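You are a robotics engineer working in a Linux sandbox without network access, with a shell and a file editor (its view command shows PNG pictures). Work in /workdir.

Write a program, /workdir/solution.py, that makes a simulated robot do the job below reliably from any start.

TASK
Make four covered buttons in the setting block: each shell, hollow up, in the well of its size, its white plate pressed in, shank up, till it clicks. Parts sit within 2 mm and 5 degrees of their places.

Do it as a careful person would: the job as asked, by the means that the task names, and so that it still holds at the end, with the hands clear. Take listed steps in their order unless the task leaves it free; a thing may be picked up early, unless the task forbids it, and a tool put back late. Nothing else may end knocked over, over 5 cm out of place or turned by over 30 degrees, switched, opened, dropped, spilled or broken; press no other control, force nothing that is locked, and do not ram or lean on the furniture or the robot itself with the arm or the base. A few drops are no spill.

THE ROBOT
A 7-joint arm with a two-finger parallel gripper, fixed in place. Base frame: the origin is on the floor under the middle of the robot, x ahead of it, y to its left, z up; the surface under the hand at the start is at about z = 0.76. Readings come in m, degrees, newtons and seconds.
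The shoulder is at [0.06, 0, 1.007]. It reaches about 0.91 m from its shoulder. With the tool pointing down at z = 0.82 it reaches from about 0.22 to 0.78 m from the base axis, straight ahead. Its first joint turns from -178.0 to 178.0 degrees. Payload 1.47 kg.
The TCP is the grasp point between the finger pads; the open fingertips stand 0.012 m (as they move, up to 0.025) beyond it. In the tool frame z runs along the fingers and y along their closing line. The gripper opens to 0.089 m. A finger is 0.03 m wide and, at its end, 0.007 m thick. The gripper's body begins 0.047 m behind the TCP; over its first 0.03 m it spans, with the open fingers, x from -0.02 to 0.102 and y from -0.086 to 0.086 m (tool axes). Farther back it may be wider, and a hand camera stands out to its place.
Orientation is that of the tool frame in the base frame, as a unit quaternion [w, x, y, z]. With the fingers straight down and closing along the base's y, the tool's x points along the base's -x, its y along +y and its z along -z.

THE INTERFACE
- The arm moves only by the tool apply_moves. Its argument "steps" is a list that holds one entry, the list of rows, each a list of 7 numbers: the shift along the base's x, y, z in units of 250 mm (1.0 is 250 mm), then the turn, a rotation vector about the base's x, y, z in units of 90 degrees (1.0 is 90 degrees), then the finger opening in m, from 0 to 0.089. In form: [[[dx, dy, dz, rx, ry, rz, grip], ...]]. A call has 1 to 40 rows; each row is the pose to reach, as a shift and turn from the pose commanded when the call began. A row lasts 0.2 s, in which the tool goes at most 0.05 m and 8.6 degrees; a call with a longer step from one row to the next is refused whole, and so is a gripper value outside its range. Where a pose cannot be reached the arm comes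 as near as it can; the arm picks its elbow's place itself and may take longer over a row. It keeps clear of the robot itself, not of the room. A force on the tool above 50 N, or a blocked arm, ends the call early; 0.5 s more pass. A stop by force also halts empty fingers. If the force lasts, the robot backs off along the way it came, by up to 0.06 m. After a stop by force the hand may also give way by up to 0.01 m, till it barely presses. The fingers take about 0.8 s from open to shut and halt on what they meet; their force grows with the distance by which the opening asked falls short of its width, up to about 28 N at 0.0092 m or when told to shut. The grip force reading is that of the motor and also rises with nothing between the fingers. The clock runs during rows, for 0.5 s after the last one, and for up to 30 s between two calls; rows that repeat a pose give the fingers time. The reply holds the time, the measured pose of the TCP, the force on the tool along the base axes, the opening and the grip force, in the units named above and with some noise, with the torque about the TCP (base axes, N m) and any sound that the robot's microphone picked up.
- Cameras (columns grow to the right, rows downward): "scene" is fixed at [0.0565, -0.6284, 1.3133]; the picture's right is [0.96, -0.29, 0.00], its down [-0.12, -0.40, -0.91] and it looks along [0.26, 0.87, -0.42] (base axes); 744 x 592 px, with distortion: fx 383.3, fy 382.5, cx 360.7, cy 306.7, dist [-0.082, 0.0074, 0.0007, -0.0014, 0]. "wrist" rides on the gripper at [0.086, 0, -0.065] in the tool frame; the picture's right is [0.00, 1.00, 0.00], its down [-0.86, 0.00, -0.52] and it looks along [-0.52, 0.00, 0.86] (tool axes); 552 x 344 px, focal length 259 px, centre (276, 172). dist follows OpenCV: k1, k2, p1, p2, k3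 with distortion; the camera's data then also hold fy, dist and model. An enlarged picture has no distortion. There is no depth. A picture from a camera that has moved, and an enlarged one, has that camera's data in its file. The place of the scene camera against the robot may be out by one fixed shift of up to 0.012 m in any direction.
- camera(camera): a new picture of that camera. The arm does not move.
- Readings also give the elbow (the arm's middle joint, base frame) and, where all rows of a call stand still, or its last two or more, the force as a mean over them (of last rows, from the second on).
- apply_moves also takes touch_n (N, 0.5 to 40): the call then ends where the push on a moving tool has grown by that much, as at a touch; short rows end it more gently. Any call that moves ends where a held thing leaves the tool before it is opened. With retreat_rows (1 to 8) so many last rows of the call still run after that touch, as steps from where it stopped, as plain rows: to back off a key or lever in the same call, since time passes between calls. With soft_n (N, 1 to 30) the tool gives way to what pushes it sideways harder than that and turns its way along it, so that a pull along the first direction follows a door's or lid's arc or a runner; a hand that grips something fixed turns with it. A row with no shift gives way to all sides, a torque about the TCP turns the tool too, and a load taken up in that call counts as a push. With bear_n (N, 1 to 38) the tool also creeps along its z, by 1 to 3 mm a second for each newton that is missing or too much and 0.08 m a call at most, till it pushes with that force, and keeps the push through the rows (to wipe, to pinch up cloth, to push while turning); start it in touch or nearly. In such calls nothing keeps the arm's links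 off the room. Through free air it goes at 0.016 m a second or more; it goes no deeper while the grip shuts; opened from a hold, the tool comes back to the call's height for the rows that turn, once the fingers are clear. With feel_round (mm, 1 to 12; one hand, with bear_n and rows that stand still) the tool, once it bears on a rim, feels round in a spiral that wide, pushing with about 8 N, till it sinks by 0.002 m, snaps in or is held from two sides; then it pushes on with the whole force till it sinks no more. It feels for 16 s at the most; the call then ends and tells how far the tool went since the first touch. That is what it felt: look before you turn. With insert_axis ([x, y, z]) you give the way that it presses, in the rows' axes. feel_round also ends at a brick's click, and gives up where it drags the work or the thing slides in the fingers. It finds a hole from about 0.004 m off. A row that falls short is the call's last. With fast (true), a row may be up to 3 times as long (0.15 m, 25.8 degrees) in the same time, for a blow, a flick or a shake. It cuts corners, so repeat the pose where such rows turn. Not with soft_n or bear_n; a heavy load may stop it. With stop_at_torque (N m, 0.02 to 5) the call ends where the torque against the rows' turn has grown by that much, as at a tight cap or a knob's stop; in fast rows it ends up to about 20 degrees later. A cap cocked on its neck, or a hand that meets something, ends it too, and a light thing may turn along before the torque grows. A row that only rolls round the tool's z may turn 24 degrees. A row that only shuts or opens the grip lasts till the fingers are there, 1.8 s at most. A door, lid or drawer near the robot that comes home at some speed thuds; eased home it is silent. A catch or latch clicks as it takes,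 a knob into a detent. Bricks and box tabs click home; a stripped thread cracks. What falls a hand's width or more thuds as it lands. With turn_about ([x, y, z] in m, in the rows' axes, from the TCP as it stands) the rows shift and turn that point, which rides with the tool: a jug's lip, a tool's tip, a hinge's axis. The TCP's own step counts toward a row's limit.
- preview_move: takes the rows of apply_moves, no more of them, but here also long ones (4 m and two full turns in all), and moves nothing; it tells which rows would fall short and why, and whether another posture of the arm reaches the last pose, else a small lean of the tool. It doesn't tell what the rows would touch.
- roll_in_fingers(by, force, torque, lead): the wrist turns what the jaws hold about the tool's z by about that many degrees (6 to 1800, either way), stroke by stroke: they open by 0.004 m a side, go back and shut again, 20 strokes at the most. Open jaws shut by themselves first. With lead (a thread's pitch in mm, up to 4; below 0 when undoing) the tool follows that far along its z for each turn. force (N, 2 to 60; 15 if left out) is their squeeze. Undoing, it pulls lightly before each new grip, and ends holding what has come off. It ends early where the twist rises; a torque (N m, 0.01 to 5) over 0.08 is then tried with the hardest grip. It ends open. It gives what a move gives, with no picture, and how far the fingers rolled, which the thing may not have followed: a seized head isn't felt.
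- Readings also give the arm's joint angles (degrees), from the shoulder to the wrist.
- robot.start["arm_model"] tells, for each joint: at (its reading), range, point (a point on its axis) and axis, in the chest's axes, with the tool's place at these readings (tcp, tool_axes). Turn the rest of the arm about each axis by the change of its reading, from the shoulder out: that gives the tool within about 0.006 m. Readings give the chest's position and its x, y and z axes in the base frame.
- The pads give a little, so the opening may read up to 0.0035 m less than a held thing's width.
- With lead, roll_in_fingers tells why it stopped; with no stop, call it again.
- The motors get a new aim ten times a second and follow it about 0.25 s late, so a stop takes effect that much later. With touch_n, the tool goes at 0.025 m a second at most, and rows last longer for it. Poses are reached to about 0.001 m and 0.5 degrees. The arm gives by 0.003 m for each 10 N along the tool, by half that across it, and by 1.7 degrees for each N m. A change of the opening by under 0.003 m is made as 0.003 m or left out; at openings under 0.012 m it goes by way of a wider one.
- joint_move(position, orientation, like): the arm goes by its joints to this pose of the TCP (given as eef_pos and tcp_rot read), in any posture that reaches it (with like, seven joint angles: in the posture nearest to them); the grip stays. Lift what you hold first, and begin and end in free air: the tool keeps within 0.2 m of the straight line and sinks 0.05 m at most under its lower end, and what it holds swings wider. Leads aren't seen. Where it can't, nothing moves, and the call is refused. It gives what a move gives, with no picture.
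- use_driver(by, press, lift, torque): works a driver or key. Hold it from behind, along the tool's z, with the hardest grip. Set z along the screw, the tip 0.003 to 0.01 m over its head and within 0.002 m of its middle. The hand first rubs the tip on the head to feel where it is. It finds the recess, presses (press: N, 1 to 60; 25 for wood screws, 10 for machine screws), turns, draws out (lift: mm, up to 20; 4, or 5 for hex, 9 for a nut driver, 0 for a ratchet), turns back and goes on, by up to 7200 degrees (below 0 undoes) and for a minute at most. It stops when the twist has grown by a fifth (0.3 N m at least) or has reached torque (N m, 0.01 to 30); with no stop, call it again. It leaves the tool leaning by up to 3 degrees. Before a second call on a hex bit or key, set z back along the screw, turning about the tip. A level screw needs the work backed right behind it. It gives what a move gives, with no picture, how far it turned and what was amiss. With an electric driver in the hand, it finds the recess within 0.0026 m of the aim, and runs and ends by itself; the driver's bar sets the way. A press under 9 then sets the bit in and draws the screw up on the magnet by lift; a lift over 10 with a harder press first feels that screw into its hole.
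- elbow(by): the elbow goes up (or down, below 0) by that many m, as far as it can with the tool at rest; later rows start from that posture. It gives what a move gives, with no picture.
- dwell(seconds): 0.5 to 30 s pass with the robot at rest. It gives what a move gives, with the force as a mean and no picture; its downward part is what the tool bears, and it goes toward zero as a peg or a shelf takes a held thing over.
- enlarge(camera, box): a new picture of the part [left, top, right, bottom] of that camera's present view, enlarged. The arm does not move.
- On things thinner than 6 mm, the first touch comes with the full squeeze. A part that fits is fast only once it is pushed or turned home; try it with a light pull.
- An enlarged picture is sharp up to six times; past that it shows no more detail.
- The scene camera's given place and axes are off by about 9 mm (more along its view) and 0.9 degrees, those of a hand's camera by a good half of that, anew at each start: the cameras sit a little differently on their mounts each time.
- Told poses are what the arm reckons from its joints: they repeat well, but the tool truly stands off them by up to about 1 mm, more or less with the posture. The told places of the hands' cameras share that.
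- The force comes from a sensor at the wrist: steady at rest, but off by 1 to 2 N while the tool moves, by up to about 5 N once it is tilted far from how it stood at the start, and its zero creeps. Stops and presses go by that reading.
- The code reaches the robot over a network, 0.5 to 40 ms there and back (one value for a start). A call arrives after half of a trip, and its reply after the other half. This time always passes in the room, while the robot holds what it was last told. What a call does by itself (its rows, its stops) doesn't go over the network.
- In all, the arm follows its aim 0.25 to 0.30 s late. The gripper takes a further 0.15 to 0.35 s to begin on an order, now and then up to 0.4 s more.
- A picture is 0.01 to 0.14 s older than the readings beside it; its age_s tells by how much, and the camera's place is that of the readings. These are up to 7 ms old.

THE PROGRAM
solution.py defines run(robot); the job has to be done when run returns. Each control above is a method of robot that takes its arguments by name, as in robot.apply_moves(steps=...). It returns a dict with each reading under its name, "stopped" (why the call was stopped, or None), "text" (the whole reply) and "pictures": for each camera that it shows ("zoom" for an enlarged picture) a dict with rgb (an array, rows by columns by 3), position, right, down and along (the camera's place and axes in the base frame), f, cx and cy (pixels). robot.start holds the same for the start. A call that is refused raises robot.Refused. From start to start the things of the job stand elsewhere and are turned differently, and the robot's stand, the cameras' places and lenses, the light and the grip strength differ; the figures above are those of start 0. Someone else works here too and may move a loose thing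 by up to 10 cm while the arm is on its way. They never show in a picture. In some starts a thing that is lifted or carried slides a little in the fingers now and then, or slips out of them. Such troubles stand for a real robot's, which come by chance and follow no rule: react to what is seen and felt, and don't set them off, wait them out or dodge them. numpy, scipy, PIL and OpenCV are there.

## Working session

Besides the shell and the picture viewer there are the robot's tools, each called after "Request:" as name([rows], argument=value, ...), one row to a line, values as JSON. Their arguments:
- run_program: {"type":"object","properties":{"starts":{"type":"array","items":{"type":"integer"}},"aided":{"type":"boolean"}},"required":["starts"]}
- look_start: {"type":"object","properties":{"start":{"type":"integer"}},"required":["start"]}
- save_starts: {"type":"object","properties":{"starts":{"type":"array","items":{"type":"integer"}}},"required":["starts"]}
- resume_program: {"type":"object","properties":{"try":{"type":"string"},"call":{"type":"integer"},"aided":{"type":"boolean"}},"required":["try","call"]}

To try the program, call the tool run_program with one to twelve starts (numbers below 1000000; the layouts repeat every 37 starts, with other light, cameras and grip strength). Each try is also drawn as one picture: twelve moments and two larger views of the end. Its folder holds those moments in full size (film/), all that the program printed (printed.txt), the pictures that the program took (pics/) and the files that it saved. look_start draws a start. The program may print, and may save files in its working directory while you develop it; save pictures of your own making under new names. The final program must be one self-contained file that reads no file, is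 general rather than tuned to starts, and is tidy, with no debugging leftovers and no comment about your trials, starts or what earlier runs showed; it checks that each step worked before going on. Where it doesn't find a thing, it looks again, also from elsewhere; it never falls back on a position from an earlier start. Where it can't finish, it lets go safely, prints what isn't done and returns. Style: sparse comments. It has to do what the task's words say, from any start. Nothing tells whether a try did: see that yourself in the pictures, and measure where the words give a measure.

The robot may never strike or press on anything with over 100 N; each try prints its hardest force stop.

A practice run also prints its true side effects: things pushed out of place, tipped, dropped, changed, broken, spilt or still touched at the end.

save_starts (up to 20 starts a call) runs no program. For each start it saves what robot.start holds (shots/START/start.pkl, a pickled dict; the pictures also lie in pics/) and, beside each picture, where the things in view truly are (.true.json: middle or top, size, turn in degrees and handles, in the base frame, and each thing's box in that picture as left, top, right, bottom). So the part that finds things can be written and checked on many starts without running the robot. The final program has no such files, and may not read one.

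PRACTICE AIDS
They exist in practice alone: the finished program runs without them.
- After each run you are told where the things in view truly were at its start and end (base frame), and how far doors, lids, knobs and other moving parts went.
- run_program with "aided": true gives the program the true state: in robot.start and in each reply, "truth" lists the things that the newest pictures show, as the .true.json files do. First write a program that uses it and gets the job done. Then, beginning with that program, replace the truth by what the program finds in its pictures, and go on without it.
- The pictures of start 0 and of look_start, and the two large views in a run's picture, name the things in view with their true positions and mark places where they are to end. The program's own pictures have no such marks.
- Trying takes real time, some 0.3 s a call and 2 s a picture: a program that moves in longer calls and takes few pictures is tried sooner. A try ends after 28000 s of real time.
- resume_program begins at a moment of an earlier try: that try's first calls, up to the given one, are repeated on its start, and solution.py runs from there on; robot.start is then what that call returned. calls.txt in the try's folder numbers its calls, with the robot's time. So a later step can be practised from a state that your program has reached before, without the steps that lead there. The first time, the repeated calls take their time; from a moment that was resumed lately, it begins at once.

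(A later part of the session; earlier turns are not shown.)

Request:
run_program(starts=[0,2,4,5,10,12,13,14,15,17,20,25], aided=true)

```text
start 0: the program ran to its end; ended at 26 s after 23 calls; force stops 0; side effects: none; picture: runs/007_start0/film.png
truly, at the start (base frame, m): setting block middle [0.599, 0.327, 0.771], turned -21.0 degrees; red button shell middle [0.496, 0.219, 0.766], turned -10.0 degrees; yellow button shell middle [0.339, 0.436, 0.766], turned -133.0 degrees; green button shell middle [0.376, 0.342, 0.766], turned -125.0 degrees; blue button shell middle [0.549, 0.175, 0.766], turned 142.0 degrees; tiny button plate middle [0.624, 0.1, 0.767], turned -20.0 degrees; small button plate middle [0.818, 0.166, 0.767], turned 110.0 degrees; medium button plate middle [0.759, -0.003, 0.767], turned -108.0 degrees; large button plate middle [0.703, 0.059, 0.767], turned 127.0 degrees; set square middle [0.529, 0.602, 0.761], turned -41.0 degrees
truly, at the end (base frame, m): setting block middle [0.599, 0.327, 0.771], turned -21.0 degrees; red button shell middle [0.496, 0.219, 0.766], turned -10.0 degrees; yellow button shell middle [0.339, 0.436, 0.766], turned -133.0 degrees; green button shell middle [0.376, 0.342, 0.766], turned -125.0 degrees; blue button shell middle [0.549, 0.175, 0.766], turned 142.0 degrees; tiny button plate middle [0.624, 0.1, 0.767], turned -20.0 degrees; small button plate middle [0.818, 0.166, 0.767], turned 110.0 degrees; medium button plate middle [0.759, -0.003, 0.767], turned -108.0 degrees; large button plate middle [0.703, 0.059, 0.767], turned 127.0 degrees; french curve middle [0.695, 0.37, 0.761], turned -49.0 degrees; set square middle [0.529, 0.602, 0.761], turned -41.0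 degrees
-50 True [-15.7, -2.7, -3.2, 121.2, 0.1, 31.7, -0.1] [-0.47646153 -1.29024712 -0.36702452]
-25 True [-2.8, -2.8, 8.8, 121.6, 0.9, 31.1, -0.8] [ 0.36461554 -1.88797215 -0.36702452]
0 True [29.1, -2.7, 2.1, 121.3, 0.0, 31.3, -0.2] [ 0.88322591 -0.7665118   0.63297548]
25 True [40.8, -2.8, 15.3, 121.3, 1.2, 31.5, -1.1] [ 0.1474664  -0.41291593 -0.06702452]
50 True [74.2, -2.8, 7.0, 121.3, 0.6, 31.5, -0.5] [-0.54140707 -0.60766105  0.53297548]
0 0 True [32.7, 14.6, -1.1, 117.3, 0.0, 23.0, 0.4] [-1.56726011  2.73977961  0.21865669]
0 0 True [31.9, 39.7, -0.7, 73.7, 0.2, 66.7, -0.1] [-0.11299844  0.36490682 -0.74939016]
70 0 True [32.2, 36.8, 1.5, 77.1, -1.0, 66.0, -67.4] [-0.24623761 -0.15839718 -0.0062672 ]
140 0 True [31.5, 31.3, 1.4, 85.8, -0.8, 62.9, -138.2] [-0.09619256 -0.4201439   0.2937328 ]
-70 0 True [29.9, 37.0, -0.8, 76.9, 0.7, 66.1, 67.7] [ 0.1437935  -0.20863193 -0.4062672 ]
-140 0 True [30.3, 31.3, -0.4, 85.9, 0.2, 62.6, 138.7] [ 0.28491007 -0.22905618  0.2937328 ]

start 2: the program ran to its end; ended at 28 s after 23 calls; force stops 0; side effects: none; picture: runs/007_start2/film.png
truly, at the start (base frame, m): setting block middle [0.468, 0.484, 0.771], turned 177.0 degrees; red button shell middle [0.395, 0.279, 0.766], turned 66.0 degrees; yellow button shell middle [0.339, 0.368, 0.766], turned -176.0 degrees; green button shell middle [0.28, 0.571, 0.766], turned -4.0 degrees; blue button shell middle [0.192, 0.48, 0.766], turned 82.0 degrees; tiny button plate middle [0.53, 0.32, 0.767], turned -107.0 degrees; small button plate middle [0.439, 0.229, 0.767], turned 104.0 degrees; medium button plate middle [0.735, 0.152, 0.767], turned -74.0 degrees; large button plate middle [0.592, 0.106, 0.767], turned -78.0 degrees; french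 curve middle [0.579, 0.452, 0.761], turned -46.0 degrees
truly, at the end (base frame, m): setting block middle [0.468, 0.484, 0.771], turned 177.0 degrees; red button shell middle [0.395, 0.279, 0.766], turned 66.0 degrees; yellow button shell middle [0.339, 0.368, 0.766], turned -176.0 degrees; green button shell middle [0.28, 0.571, 0.766], turned -4.0 degrees; blue button shell middle [0.192, 0.48, 0.766], turned 82.0 degrees; tiny button plate middle [0.53, 0.32, 0.767], turned -107.0 degrees; small button plate middle [0.439, 0.229, 0.767], turned 104.0 degrees; medium button plate middle [0.735, 0.152, 0.767], turned -74.0 degrees; large button plate middle [0.592, 0.106, 0.767], turned -78.0 degrees; french curve middle [0.579, 0.452, 0.761], turned -46.0 degrees; set square middle [0.388, 0.673, 0.761], turned -41.0 degrees; measurement slip middle [0.48, 0.842, 0.76], its own corners [[0.48, 0.751, 0.76], [0.566, 0.811, 0.76], [0.481, 0.932, 0.76], [0.395, 0.872, 0.76]], 100% lying open
-50 True [6.2, -2.6, -6.3, 121.2, -0.4, 31.4, 0.3] [ 0.19936983 -0.10385181  0.18213616]
-25 True [18.2, -2.6, 6.6, 121.1, 0.7, 31.5, -0.5] [-0.09002568  1.22133745  0.18213616]
0 True [45.5, -2.7, 4.4, 121.4, -0.3, 31.2, 0.3] [-0.99476759  0.48628414 -0.11786384]
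25 True [73.4, -2.7, 1.1, 121.2, 0.7, 31.7, -1.0] [ 1.85944541 -0.4749109   0.28213616]
50 True [83.3, -2.9, 16.6, 121.5, 1.1, 31.4, -0.5] [-2.44375046 -0.60138677 -0.61786384]
0 0 True [53.3, 15.1, -3.5, 116.6, 2.4, 23.5, -1.8] [-0.97994812  0.09307978 -0.33218263]
0 0 True [50.0, 40.2, -0.3, 72.9, 0.1, 66.9, -0.3] [-0.10734095  0.06352554  0.09977052]
70 0 True [51.9, 37.6, -0.4, 75.6, 0.4, 66.7, -68.4] [0.52023558 0.1119132  0.34289348]
140 0 True [49.0, 32.1, 2.8, 84.7, -1.5, 63.4, -137.9] [-0.58017466 -0.25169558 -0.05710652]
-70 0 True [48.8, 37.6, -1.4, 75.7, 1.0, 66.7, 67.5] [ 0.17079677 -0.08690697  0.44289348]
-140 0 True [48.3, 32.0, 0.3, 84.7, -0.3, 63.3, 138.7] [ 0.028314   -0.21339676  0.24289348]

start 4: the program ran to its end; ended at 27 s after 23 calls; force stops 0; side effects: none; picture: runs/007_start4/film.png
truly, at the start (base frame, m): setting block middle [0.497, 0.358, 0.77], turned 175.0 degrees; red button shell middle [0.265, 0.443, 0.766], turned 82.0 degrees; yellow button shell middle [0.425, 0.532, 0.766], turned 172.0 degrees; green button shell middle [0.357, 0.631, 0.766], turned 140.0 degrees; blue button shell middle [0.347, 0.491, 0.766], turned -167.0 degrees; tiny button plate middle [0.706, 0.224, 0.767], turned 78.0 degrees; small button plate middle [0.77, 0.268, 0.767], turned 117.0 degrees; medium button plate middle [0.605, 0.225, 0.767], turned 3.0 degrees; large button plate middle [0.764, 0.098, 0.767], turned -25.0 degrees
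truly, at the end (base frame, m): setting block middle [0.497, 0.358, 0.77], turned 175.0 degrees; red button shell middle [0.265, 0.443, 0.766], turned 82.0 degrees; yellow button shell middle [0.425, 0.532, 0.766], turned 172.0 degrees; green button shell middle [0.357, 0.631, 0.766], turned 140.0 degrees; blue button shell middle [0.347, 0.491, 0.766], turned -167.0 degrees; tiny button plate middle [0.706, 0.224, 0.767], turned 78.0 degrees; small button plate middle [0.77, 0.268, 0.767], turned 117.0 degrees; medium button plate middle [0.605, 0.225, 0.767], turned 3.0 degrees; large button plate middle [0.764, 0.098, 0.767], turned -25.0 degrees; french curve middle [0.66, 0.476, 0.761], turned -49.0 degrees; set square middle [0.494, 0.709, 0.761], turned -41.0 degrees
-50 True [2.3, -2.9, -12.9, 121.4, -1.2, 31.4, 1.0] [ 0.44899412 -0.098828    0.27520101]
-25 True [14.3, -2.8, 0.1, 121.4, -0.2, 31.5, 0.2] [ 0.04084832  1.27076767 -0.22479899]
0 True [26.2, -3.0, 12.8, 121.6, 1.3, 31.5, -1.0] [ 0.64568088 -1.45606206 -0.62479899]
25 True [60.2, -2.8, 4.1, 121.3, 0.0, 31.7, 0.1] [0.27534563 0.43173046 0.07520101]
50 True [89.8, -2.9, -0.5, 121.3, -0.3, 31.8, 0.4] [ 1.39025874 -0.23104207  0.27520101]
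0 0 True [43.3, 4.9, -3.7, 128.8, -0.6, 23.9, 0.8] [-1.66069897  0.96434072  0.74806722]
0 0 True [38.5, 25.7, 0.9, 96.2, -0.4, 58.3, 0.2] [-0.25652143  0.01032598 -0.30716462]
70 0 True [40.0, 23.4, 1.7, 98.3, -0.8, 58.3, -67.3] [ 0.25159684  0.19652878 -0.46404166]
140 0 True [37.6, 18.6, 3.6, 105.4, -1.2, 56.1, -137.8] [-0.1805055  -0.55417931 -0.36404166]
-70 0 True [38.8, 23.4, -1.9, 98.2, 1.0, 58.6, 67.0] [ 0.20475689 -0.37646268 -0.16404166]
-140 0 True [38.7, 18.5, -1.1, 105.4, 0.5, 55.9, 138.3] [ 0.09198246 -0.80439506 -0.16404166]

start 5: the program ran to its end; ended at 26 s after 23 calls; force stops 0; side effects: none; picture: runs/007_start5/film.png
truly, at the start (base frame, m): setting block middle [0.471, 0.394, 0.77], turned 27.0 degrees; red button shell middle [0.378, 0.632, 0.766], turned -98.0 degrees; yellow button shell middle [0.368, 0.567, 0.766], turned -43.0 degrees; green button shell middle [0.472, 0.627, 0.769], turned -11.0 degrees; blue button shell middle [0.336, 0.482, 0.766], turned 36.0 degrees; tiny button plate middle [0.788, 0.265, 0.767], turned 9.0 degrees; small button plate middle [0.49, 0.22, 0.767], turned -153.0 degrees; medium button plate middle [0.629, 0.362, 0.767], turned -149.0 degrees; large button plate middle [0.607, 0.21, 0.767], turned 162.0 degrees; french curve middle [0.66, 0.476, 0.761], turned -49.0 degrees
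truly, at the end (base frame, m): setting block middle [0.471, 0.394, 0.77], turned 27.0 degrees; red button shell middle [0.378, 0.632, 0.766], turned -98.0 degrees; yellow button shell middle [0.368, 0.567, 0.766], turned -43.0 degrees; green button shell middle [0.472, 0.627, 0.769], turned -11.0 degrees; blue button shell middle [0.336, 0.482, 0.766], turned 36.0 degrees; tiny button plate middle [0.788, 0.265, 0.767], turned 9.0 degrees; small button plate middle [0.49, 0.22, 0.767], turned -153.0 degrees; medium button plate middle [0.629, 0.362, 0.767], turned -149.0 degrees; large button plate middle [0.607, 0.21, 0.767], turned 162.0 degrees; french curve middle [0.66, 0.476, 0.761], turned -49.0 degrees; set square middle [0.494, 0.709, 0.761], turned -41.0 degrees
-50 True [-4.3, -2.9, -2.0, 121.7, 0.0, 31.1, 0.0] [-0.58793886 -0.04970303 -0.15442976]
-25 True [8.3, -2.8, 10.5, 121.2, 0.4, 31.6, 0.1] [-0.18250914  1.26867643  0.64557024]
0 True [37.2, -2.8, 6.4, 121.2, 0.2, 31.7, 0.0] [ 1.08445432 -1.20025582 -0.05442976]
25 True [64.3, -2.8, 4.4, 121.3, 0.2, 31.7, 0.0] [-0.4974185  -0.18023792 -0.05442976]
50 True [90.8, -2.9, 3.3, 121.6, -0.3, 31.1, 0.2] [-2.46425502 -0.02821588  0.24557024]
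0 0 True [42.2, 6.0, 1.6, 127.5, -0.6, 24.1, 0.5] [ 0.31875677 -0.54717755 -0.38156355]
0 0 True [44.4, 26.4, -0.9, 95.2, 0.6, 58.2, -0.3] [ 0.36024092 -0.08648472  0.16320461]
70 0 True [44.3, 24.2, 1.9, 97.0, -0.9, 58.8, -67.2] [0.00067461 0.54288995 0.30632757]
140 0 True [42.0, 19.5, 3.6, 104.0, -1.4, 56.4, -137.5] [-1.93721157e-05  9.41858811e-02 -2.93672430e-01]
-70 0 True [42.5, 24.2, -1.0, 97.1, 0.6, 58.8, 67.5] [ 0.10241168 -0.30333832 -0.29367243]
-140 0 True [43.8, 19.4, -1.7, 104.0, 0.8, 56.3, 138.0] [-0.00440349  0.1573886   0.60632757]

start 10: the program ran to its end; ended at 27 s after 23 calls; force stops 0; side effects: none; picture: runs/007_start10/film.png
truly, at the start (base frame, m): setting block middle [0.551, 0.47, 0.77], turned 66.0 degrees; red button shell middle [0.413, 0.729, 0.766], turned -47.0 degrees; yellow button shell middle [0.241, 0.657, 0.766], turned 168.0 degrees; green button shell middle [0.487, 0.691, 0.766], turned -86.0 degrees; blue button shell middle [0.342, 0.571, 0.766], turned -38.0 degrees; tiny button plate middle [0.551, 0.309, 0.767], turned 122.0 degrees; small button plate middle [0.365, 0.498, 0.767], turned -26.0 degrees; medium button plate middle [0.785, 0.352, 0.767], turned 38.0 degrees; large button plate middle [0.666, 0.309, 0.767], turned 70.0 degrees
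truly, at the end (base frame, m): setting block middle [0.551, 0.47, 0.77], turned 66.0 degrees; red button shell middle [0.413, 0.729, 0.766], turned -47.0 degrees; yellow button shell middle [0.241, 0.657, 0.766], turned 168.0 degrees; green button shell middle [0.487, 0.691, 0.766], turned -86.0 degrees; blue button shell middle [0.342, 0.571, 0.766], turned -38.0 degrees; tiny button plate middle [0.551, 0.309, 0.767], turned 122.0 degrees; small button plate middle [0.365, 0.498, 0.767], turned -26.0 degrees; large button plate middle [0.666, 0.309, 0.767], turned 70.0 degrees; french curve middle [0.695, 0.582, 0.761], turned -49.0 degrees; set square middle [0.529, 0.814, 0.761], turned -41.0 degrees
-50 True [-4.2, -2.9, -2.2, 121.5, 0.2, 31.3, -0.4] [-0.098904   -0.42213452  0.57135734]
-25 True [8.4, -2.9, 10.3, 121.4, 0.9, 31.4, -0.5] [-0.27194908  1.3766383   0.17135734]
0 True [38.9, -2.9, 4.7, 121.5, 0.5, 31.4, -0.5] [ 0.04154741 -0.2854903  -0.32864266]
25 True [66.1, -2.9, 2.6, 121.4, 0.1, 31.5, -0.2] [-0.24002724 -0.11479494  0.17135734]
50 True [90.1, -3.0, 3.6, 121.5, 0.0, 31.7, 0.4] [ 0.96588213 -0.74024088 -0.12864266]
0 0 True [42.4, 21.6, 1.1, 109.1, -0.4, 22.0, -0.1] [ 2.3843312  -1.59117587 -0.57607967]
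0 0 True [43.3, 48.7, 1.0, 59.2, -0.9, 69.5, 0.5] [-0.2419475   0.45658178 -0.05998711]
70 0 True [43.4, 48.8, 1.8, 57.1, 1.0, 73.2, -69.6] [ 0.50282195 -0.14173332  0.06555302]
140 0 True [45.4, 42.8, -0.6, 67.2, 0.5, 69.9, -139.0] [0.14507739 0.09304314 0.03211467]
-70 0 True [43.9, 48.8, -1.3, 57.1, -1.4, 73.3, 69.8] [-0.33249767 -0.09951644  0.06555302]
-140 0 True [43.7, 42.8, -1.7, 67.2, 1.1, 70.0, 138.2] [-0.44406355  0.27084782 -0.06788533]

start 12: the program ran to its end; ended at 27 s after 22 calls; force stops 0; side effects: none; picture: runs/007_start12/film.png
truly, at the start (base frame, m): setting block middle [0.606, 0.408, 0.77], turned -50.0 degrees; red button shell middle [0.485, 0.591, 0.766], turned -25.0 degrees; yellow button shell middle [0.364, 0.554, 0.766], turned 52.0 degrees; green button shell middle [0.274, 0.615, 0.766], turned -46.0 degrees; blue button shell middle [0.407, 0.433, 0.766], turned -78.0 degrees; tiny button plate middle [0.679, 0.216, 0.767], turned 27.0 degrees; small button plate middle [0.62, 0.243, 0.767], turned -143.0 degrees; medium button plate middle [0.751, 0.187, 0.767], turned 100.0 degrees; large button plate middle [0.823, 0.258, 0.767], turned -64.0 degrees
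truly, at the end (base frame, m): setting block middle [0.606, 0.408, 0.77], turned -50.0 degrees; red button shell middle [0.485, 0.591, 0.766], turned -25.0 degrees; yellow button shell middle [0.364, 0.554, 0.766], turned 52.0 degrees; green button shell middle [0.274, 0.615, 0.766], turned -46.0 degrees; blue button shell middle [0.407, 0.433, 0.766], turned -78.0 degrees; small button plate middle [0.62, 0.243, 0.767], turned -143.0 degrees; large button plate middle [0.823, 0.258, 0.767], turned -64.0 degrees; french curve middle [0.66, 0.547, 0.761], turned -49.0 degrees; set square middle [0.494, 0.779, 0.761], turned -41.0 degrees
-50 True [-8.1, -2.7, -5.2, 121.4, -0.1, 31.3, 0.2] [-0.09159316 -0.20249882 -0.07446465]
-25 True [4.4, -2.9, 7.1, 121.5, 0.4, 31.2, -0.3] [-0.11279177 -0.93710339 -0.17446465]
0 True [35.8, -2.9, 0.9, 121.7, 0.0, 31.1, -0.1] [-0.45450703 -0.07042601 -0.27446465]
25 True [47.1, -3.0, 14.6, 121.6, 1.1, 31.4, -0.4] [-1.45979541  0.39050442 -0.17446465]
50 True [86.4, -2.8, 0.3, 121.4, -0.5, 31.6, 0.6] [ 0.6312615  -0.14043668 -0.27446465]
0 0 True [36.4, 21.6, 0.5, 108.9, -0.9, 22.0, 0.6] [-1.53786676  0.45299748  0.27809834]
0 0 True [36.2, 49.2, 0.8, 58.4, -0.7, 69.7, 0.1] [ 0.03725606 -0.76778986 -0.5058091 ]
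70 0 True [35.6, 49.6, 3.3, 55.8, -0.5, 73.8, -68.9] [ 0.38848945 -0.6623344   0.11973103]
140 0 True [36.7, 43.3, 2.2, 66.6, -1.8, 70.0, -137.9] [-0.37662246  0.07979491  0.38629267]
-70 0 True [36.9, 49.8, -1.4, 55.4, -1.5, 74.1, 69.8] [0.08071032 0.04366414 0.31973103]
-140 0 True [36.1, 43.1, -1.1, 66.8, 0.8, 69.9, 138.2] [-0.39372765 -0.57966727  0.38629267]

start 13: the program ran to its end; ended at 28 s after 22 calls; force stops 0; side effects: none; picture: runs/007_start13/film.png
truly, at the start (base frame, m): setting block middle [0.658, 0.405, 0.771], turned -131.0 degrees; red button shell middle [0.326, 0.515, 0.766], turned 9.0 degrees; yellow button shell middle [0.532, 0.464, 0.766], turned 114.0 degrees; green button shell middle [0.379, 0.346, 0.766], turned 53.0 degrees; blue button shell middle [0.449, 0.498, 0.766], turned -159.0 degrees; tiny button plate middle [0.64, 0.069, 0.767], turned 170.0 degrees; small button plate middle [0.703, 0.237, 0.767], turned -5.0 degrees; medium button plate middle [0.769, 0.046, 0.767], turned 177.0 degrees; large button plate middle [0.532, 0.253, 0.767], turned 78.0 degrees
truly, at the end (base frame, m): setting block middle [0.658, 0.405, 0.771], turned -131.0 degrees; red button shell middle [0.326, 0.515, 0.766], turned 9.0 degrees; yellow button shell middle [0.532, 0.464, 0.766], turned 114.0 degrees; green button shell middle [0.379, 0.346, 0.766], turned 53.0 degrees; blue button shell middle [0.449, 0.498, 0.766], turned -159.0 degrees; tiny button plate middle [0.64, 0.069, 0.767], turned 170.0 degrees; small button plate middle [0.703, 0.237, 0.767], turned -5.0 degrees; medium button plate middle [0.769, 0.046, 0.767], turned 177.0 degrees; large button plate middle [0.532, 0.253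, 0.767], turned 78.0 degrees; french curve middle [0.695, 0.441, 0.761], turned -49.0 degrees; set square middle [0.529, 0.673, 0.761], turned -41.0 degrees
-50 True [-2.3, -2.9, -13.5, 121.3, -1.0, 31.8, 0.6] [-0.07516131 -0.72944332 -0.15071214]
-25 True [9.7, -2.9, -0.6, 121.6, -0.3, 31.2, 0.4] [ 0.74986503 -1.25537718 -0.15071214]
0 True [21.8, -3.0, 12.3, 121.4, 0.5, 31.6, -0.1] [ 0.14542332 -0.31663104  0.64928786]
25 True [52.8, -2.8, 6.3, 121.3, 0.1, 31.6, 0.0] [ 0.8290091  -0.59050842  0.14928786]
50 True [79.4, -2.6, 4.6, 121.1, 0.3, 31.6, -0.3] [ 1.6867472  -0.08258231 -0.35071214]
0 0 True [34.2, 27.2, 0.1, 102.0, -0.5, 20.9, 0.6] [-0.91084365  1.23221826  0.22038781]
0 0 True [33.9, 48.5, 0.4, 61.3, -0.3, 60.3, 0.2] [-0.13141924 -0.23171672 -0.10406199]
70 0 True [24.4, 52.0, 0.5, 55.4, 25.9, 69.8, -88.0] [-0.08978695  0.23768078  0.41933381]
140 3 True [33.6, 46.9, 3.1, 60.0, -2.3, 73.3, -137.8] [ 0.09802504 -0.16258443  0.11004518]
-70 0 True [44.3, 52.1, -1.3, 55.3, -25.2, 69.9, 87.4] [-0.18692459 -0.56753327  0.01933381]
-140 3 True [34.6, 46.8, -3.0, 60.3, 2.3, 73.0, 137.7] [ 0.56913861  0.0524133  -0.18995482]

start 14: the program ran to its end; ended at 27 s after 23 calls; force stops 0; side effects: none; picture: runs/007_start14/film.png
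truly, at the start (base frame, m): setting block middle [0.607, 0.449, 0.771], turned -172.0 degrees; red button shell middle [0.372, 0.549, 0.766], turned 166.0 degrees; yellow button shell middle [0.471, 0.592, 0.766], turned -134.0 degrees; green button shell middle [0.31, 0.469, 0.766], turned -114.0 degrees; blue button shell middle [0.376, 0.414, 0.766], turned -21.0 degrees; tiny button plate middle [0.815, 0.101, 0.767], turned -104.0 degrees; small button plate middle [0.54, 0.279, 0.767], turned 43.0 degrees; medium button plate middle [0.624, 0.165, 0.767], turned 6.0 degrees; large button plate middle [0.718, 0.03, 0.767], turned -142.0 degrees
truly, at the end (base frame, m): setting block middle [0.607, 0.449, 0.771], turned -172.0 degrees; red button shell middle [0.372, 0.549, 0.766], turned 166.0 degrees; yellow button shell middle [0.471, 0.592, 0.766], turned -134.0 degrees; green button shell middle [0.31, 0.469, 0.766], turned -114.0 degrees; blue button shell middle [0.376, 0.414, 0.766], turned -21.0 degrees; tiny button plate middle [0.815, 0.101, 0.767], turned -104.0 degrees; small button plate middle [0.54, 0.279, 0.767], turned 43.0 degrees; medium button plate middle [0.624, 0.165, 0.767], turned 6.0 degrees; large button plate middle [0.718, 0.03, 0.767], turned -142.0 degrees; french curve middle [0.715, 0.438, 0.761], turned -46.0 degrees; set square middle [0.529, 0.673, 0.761], turned -41.0 degrees; measurement slip middle [0.622, 0.842, 0.76], its own corners [[0.621, 0.751, 0.76], [0.707, 0.811, 0.76], [0.622, 0.932, 0.76], [0.536, 0.872, 0.76]], 100% lying open
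-50 True [-13.2, -2.8, 2.6, 121.4, 0.0, 31.3, -0.2] [-0.3842508   0.26271006 -0.06756364]
-25 True [-0.2, -2.8, 14.6, 121.1, 1.1, 31.6, -0.5] [-0.4556876   1.23996305  0.53243636]
0 True [34.3, -2.7, 5.0, 121.1, 0.1, 31.7, 0.2] [ 0.26044005 -0.67988925  0.33243636]
25 True [62.1, -2.8, 2.2, 121.3, 0.3, 31.7, -0.2] [ 0.33639257 -0.90584508 -0.36756364]
50 True [90.2, -2.9, -0.9, 121.5, -0.6, 31.3, 0.5] [ 0.90517408 -0.53799242 -0.26756364]
0 0 True [39.3, 26.1, 0.3, 101.8, -0.8, 24.4, 0.8] [-2.00531295  1.36632081  0.88499935]
0 0 True [38.9, 48.8, 0.7, 59.9, -0.4, 63.8, 0.1] [ 0.36400716 -0.00365226 -0.08505326]
70 0 True [34.5, 51.1, -0.5, 54.4, 15.9, 71.3, -80.1] [0.11898092 0.57392773 0.21745408]
140 1 True [39.2, 48.6, 2.4, 57.3, -1.8, 74.1, -138.2] [ 0.51706858 -0.38861138 -0.20680632]
-70 0 True [45.4, 51.2, -1.7, 54.3, -13.9, 71.2, 79.1] [0.00824517 0.26985748 0.41745408]
-140 1 True [38.6, 48.5, -0.8, 57.4, 0.6, 74.0, 138.4] [-0.33197337  0.64351767 -0.20680632]

start 15: the program ran to its end; ended at 27 s after 23 calls; force stops 0; side effects: none; picture: runs/007_start15/film.png
truly, at the start (base frame, m): setting block middle [0.586, 0.342, 0.77], turned -47.0 degrees; red button shell middle [0.402, 0.454, 0.766], turned -79.0 degrees; yellow button shell middle [0.371, 0.39, 0.766], turned -65.0 degrees; green button shell middle [0.364, 0.578, 0.766], turned -179.0 degrees; blue button shell middle [0.598, 0.113, 0.766], turned -52.0 degrees; tiny button plate middle [0.473, 0.325, 0.767], turned 78.0 degrees; small button plate middle [0.566, 0.48, 0.767], turned 65.0 degrees; medium button plate middle [0.845, 0.145, 0.767], turned -73.0 degrees; large button plate middle [0.491, 0.222, 0.767], turned -77.0 degrees
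truly, at the end (base frame, m): setting block middle [0.586, 0.342, 0.77], turned -47.0 degrees; red button shell middle [0.402, 0.454, 0.766], turned -79.0 degrees; yellow button shell middle [0.371, 0.39, 0.766], turned -65.0 degrees; green button shell middle [0.364, 0.578, 0.766], turned -179.0 degrees; blue button shell middle [0.598, 0.113, 0.766], turned -52.0 degrees; tiny button plate middle [0.473, 0.325, 0.767], turned 78.0 degrees; small button plate middle [0.566, 0.48, 0.767], turned 65.0 degrees; medium button plate middle [0.845, 0.145, 0.767], turned -73.0 degrees; large button plate middle [0.491, 0.222, 0.767], turned -77.0 degrees; french curve middle [0.73, 0.405, 0.761], turned -49.0 degrees; set square middle [0.564, 0.638, 0.761], turned -41.0 degrees
-50 True [-10.3, -2.8, -6.6, 121.2, -0.6, 31.9, 0.5] [-0.06040333 -0.06535598  0.46404836]
-25 True [2.4, -2.9, 5.8, 121.4, 0.0, 31.6, 0.3] [-0.32157758  1.42379295  0.26404836]
0 True [34.3, -2.8, -1.3, 121.3, 0.1, 31.6, -0.1] [ 0.68431167 -1.29011104 -0.13595164]
25 True [45.7, -2.9, 12.3, 121.4, 0.9, 31.7, -0.7] [-1.02142289 -0.17469058 -0.33595164]
50 True [79.0, -2.7, 3.9, 121.1, 0.1, 31.8, 0.2] [ 1.04497255 -0.11514463  0.16404836]
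0 0 True [33.7, 14.3, -0.8, 117.9, 0.3, 23.1, -0.4] [ 1.32243146 -2.16608639 -0.55027042]
0 0 True [33.3, 38.6, -0.3, 75.8, 0.5, 65.5, -0.4] [-0.30434595  0.41460207 -0.01831727]
70 0 True [33.4, 36.2, 2.2, 78.2, -1.4, 65.6, -67.3] [ 0.0593068   0.09228194 -0.27519431]
140 0 True [32.4, 30.6, 2.6, 87.2, -1.4, 62.1, -137.7] [-0.57744844 -0.12489954 -0.17519431]
-70 0 True [32.2, 36.2, -1.4, 78.2, 1.1, 65.6, 67.4] [-0.16124341 -0.15564376 -0.37519431]
-140 0 True [32.6, 30.6, -1.1, 87.2, 0.5, 62.2, 138.6] [-0.75602817 -0.31106053 -0.37519431]

start 17: the program ran to its end; ended at 27 s after 23 calls; force stops 0; side effects: none; picture: runs/007_start17/film.png
truly, at the start (base frame, m): setting block middle [0.413, 0.623, 0.771], turned -4.0 degrees; red button shell middle [0.222, 0.589, 0.766], turned -126.0 degrees; yellow button shell middle [0.315, 0.496, 0.766], turned 103.0 degrees; green button shell middle [0.479, 0.301, 0.766], turned 133.0 degrees; blue button shell middle [0.323, 0.392, 0.766], turned -53.0 degrees; tiny button plate middle [0.729, 0.114, 0.767], turned 134.0 degrees; small button plate middle [0.796, 0.196, 0.767], turned 152.0 degrees; medium button plate middle [0.692, 0.29, 0.767], turned 85.0 degrees; large button plate middle [0.507, 0.42, 0.767], turned 154.0 degrees
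truly, at the end (base frame, m): setting block middle [0.413, 0.623, 0.771], turned -4.0 degrees; red button shell middle [0.222, 0.589, 0.766], turned -126.0 degrees; yellow button shell middle [0.315, 0.496, 0.766], turned 103.0 degrees; green button shell middle [0.479, 0.301, 0.766], turned 133.0 degrees; blue button shell middle [0.323, 0.392, 0.766], turned -53.0 degrees; medium button plate middle [0.692, 0.29, 0.767], turned 85.0 degrees; large button plate middle [0.507, 0.42, 0.767], turned 154.0 degrees; set square middle [0.489, 0.705, 0.761], turned -45.0 degrees; french curve middle [0.66, 0.476, 0.761], turned -49.0 degrees; measurement slip middle [0.587, 0.877, 0.76], its own corners [[0.586, 0.786, 0.76], [0.672, 0.847, 0.76], [0.587, 0.968, 0.76], [0.501, 0.908, 0.76]], 100% lying open
-50 True [16.6, -2.9, -6.1, 121.6, -0.5, 31.5, 0.4] [-0.46247589 -0.32834113 -0.46319448]
-25 True [28.3, -2.9, 7.2, 121.4, 0.4, 31.6, -0.2] [-1.01167639  0.90520218 -0.06319448]
0 True [56.6, -2.9, 4.0, 121.3, 0.5, 31.7, -0.5] [-0.90215518  0.3837093   0.33680552]
25 True [84.3, -2.9, 1.4, 121.5, 0.2, 31.5, 0.1] [-1.98344656 -0.39522339  0.23680552]
50 True [93.6, -2.8, 16.6, 121.2, 1.7, 31.8, -1.3] [0.91172653 0.29991978 0.03680552]
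0 0 True [60.0, 26.3, 0.4, 103.3, 0.0, 20.6, -0.3] [1.28651977 0.68383534 0.00790547]
0 0 True [60.2, 51.1, 0.5, 55.9, -0.4, 65.4, 0.0] [0.05508602 0.3544211  0.61931591]
70 0 True [52.1, 51.1, 2.1, 55.7, 19.2, 69.5, -83.3] [-0.03931833  0.31552199  0.57437747]
140 2 True [62.0, 47.2, -0.5, 59.5, 0.5, 73.0, -139.2] [-0.36030907 -0.36335455  0.59756285]
-70 0 True [69.1, 51.3, -2.5, 55.4, -18.8, 69.8, 83.1] [-0.06187795 -0.11342898 -0.12562253]
-140 2 True [61.0, 47.7, -3.0, 58.7, 2.2, 73.7, 138.0] [-0.3851035  -0.08397665  0.79756285]

start 20: the program ran to its end; ended at 25 s after 22 calls; force stops 0; side effects: none; picture: runs/007_start20/film.png
truly, at the start (base frame, m): setting block middle [0.404, 0.403, 0.771], turned 147.0 degrees; red button shell middle [0.278, 0.536, 0.766], turned 59.0 degrees; yellow button shell middle [0.376, 0.223, 0.766], turned 55.0 degrees; green button shell middle [0.244, 0.336, 0.766], turned 63.0 degrees; blue button shell middle [0.189, 0.443, 0.766], turned 4.0 degrees; tiny button plate middle [0.694, 0.064, 0.767], turned 147.0 degrees; small button plate middle [0.445, 0.148, 0.767], turned 42.0 degrees; medium button plate middle [0.615, 0.015, 0.767], turned 97.0 degrees; large button plate middle [0.577, 0.17, 0.767], turned -66.0 degrees
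truly, at the end (base frame, m): setting block middle [0.404, 0.403, 0.771], turned 147.0 degrees; red button shell middle [0.278, 0.536, 0.766], turned 59.0 degrees; yellow button shell middle [0.376, 0.223, 0.766], turned 55.0 degrees; green button shell middle [0.244, 0.336, 0.766], turned 63.0 degrees; blue button shell middle [0.189, 0.443, 0.766], turned 4.0 degrees; tiny button plate middle [0.694, 0.064, 0.767], turned 147.0 degrees; small button plate middle [0.445, 0.148, 0.767], turned 42.0 degrees; medium button plate middle [0.615, 0.015, 0.767], turned 97.0 degrees; large button plate middle [0.577, 0.17, 0.767], turned -66.0 degrees; french curve middle [0.567, 0.377, 0.761], turned -53.0 degrees; set square middle [0.423, 0.638, 0.761], turned -41.0 degrees
-50 True [2.6, -3.1, -2.9, 121.2, -0.3, 32.1, 0.4] [-0.21832523  0.6692875   0.09962858]
-25 True [14.9, -3.0, 9.8, 121.1, 0.8, 32.1, -0.1] [-0.88498928  1.67526977 -0.20037142]
0 True [46.5, -2.9, 3.2, 121.1, -0.3, 31.7, 0.6] [-0.19368848  1.32659601  0.09962858]
25 True [72.6, -2.9, 1.9, 121.1, 0.1, 31.7, 0.2] [ 1.25548134  0.02856531 -0.10037142]
50 True [82.5, -3.1, 17.0, 121.1, 1.4, 31.9, -1.1] [-0.42172948 -0.60745924  0.49962858]
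0 0 True [53.6, -1.4, -3.9, 135.7, 0.0, 23.2, 0.1] [-0.88915387  0.52347812  0.07249478]
0 0 True [49.5, 18.9, 0.2, 105.7, -0.1, 55.4, 0.1] [-0.22476628  0.21402521  0.01726294]
70 0 True [50.4, 16.4, 1.6, 107.7, -0.6, 55.7, -67.4] [-0.43623324 -0.77477884 -0.1396141 ]
140 0 True [46.8, 12.0, 4.7, 113.8, -1.0, 53.9, -137.7] [-0.1933085   0.09383671  0.2603859 ]
-70 0 True [48.8, 16.7, -1.7, 107.3, 0.8, 56.0, 67.2] [ 0.28235911 -0.27551276  0.2603859 ]
-140 0 True [48.5, 12.1, -0.5, 113.7, 0.0, 54.2, 138.6] [-0.16987975 -0.13236549  0.4603859 ]

start 25: the program ran to its end; ended at 27 s after 23 calls; force stops 0; side effects: none; picture: runs/007_start25/film.png
truly, at the start (base frame, m): setting block middle [0.519, 0.533, 0.771], turned -77.0 degrees; red button shell middle [0.297, 0.557, 0.766], turned -24.0 degrees; yellow button shell middle [0.208, 0.698, 0.766], turned 136.0 degrees; green button shell middle [0.268, 0.758, 0.766], turned 41.0 degrees; blue button shell middle [0.329, 0.645, 0.766], turned 108.0 degrees; tiny button plate middle [0.711, 0.238, 0.767], turned -123.0 degrees; small button plate middle [0.646, 0.396, 0.767], turned 42.0 degrees; medium button plate middle [0.51, 0.317, 0.767], turned 138.0 degrees; large button plate middle [0.386, 0.439, 0.767], turned -147.0 degrees
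truly, at the end (base frame, m): setting block middle [0.519, 0.533, 0.771], turned -77.0 degrees; red button shell middle [0.297, 0.557, 0.766], turned -24.0 degrees; yellow button shell middle [0.208, 0.698, 0.766], turned 136.0 degrees; green button shell middle [0.268, 0.758, 0.766], turned 41.0 degrees; blue button shell middle [0.329, 0.645, 0.766], turned 108.0 degrees; tiny button plate middle [0.711, 0.238, 0.767], turned -123.0 degrees; small button plate middle [0.646, 0.396, 0.767], turned 42.0 degrees; medium button plate middle [0.51, 0.317, 0.767], turned 138.0 degrees; large button plate middle [0.386, 0.439, 0.767], turned -147.0 degrees; french curve middle [0.624, 0.582, 0.761], turned -49.0 degrees; set square middle [0.458, 0.815, 0.761], turned -41.0 degrees
-50 True [6.0, -2.8, -6.6, 121.4, -0.6, 31.3, 0.4] [ 0.22896333 -0.14041747  0.19459262]
-25 True [18.0, -2.8, 6.4, 121.4, 0.3, 31.3, 0.2] [-0.68152883  0.74576531 -0.00540738]
0 True [45.7, -2.7, 3.4, 121.3, 0.5, 31.4, -0.6] [ 0.75663371 -1.14325526 -0.10540738]
25 True [56.8, -2.9, 17.2, 121.2, 1.7, 31.6, -1.3] [-0.09678007 -0.48218907  0.19459262]
50 True [94.1, -2.8, 5.0, 121.3, 0.3, 31.8, -0.1] [ 1.06815652 -1.28336245 -0.10540738]
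0 0 True [49.1, 25.5, 0.5, 102.7, -0.9, 24.4, 0.9] [-2.5028517   1.41512007  0.54715561]
0 0 True [48.9, 47.2, 0.7, 62.7, -0.7, 62.5, 0.3] [ 0.39264633 -0.08204671  0.57710301]
70 0 True [43.6, 50.8, 3.3, 54.7, 10.0, 71.4, -76.7] [-0.21640801 -0.4402742  -0.16369196]
140 1 True [51.1, 47.1, -1.2, 59.7, 1.1, 73.1, -139.3] [ 0.56916739 -0.29872048  0.65534995]
-70 0 True [54.3, 50.8, -2.1, 54.6, -10.7, 71.5, 76.6] [-0.20905972 -0.04960416  0.23630804]
-140 1 True [48.9, 47.3, -1.4, 59.4, 1.0, 73.3, 138.4] [-0.12577645  0.17028368 -0.24465005]
```

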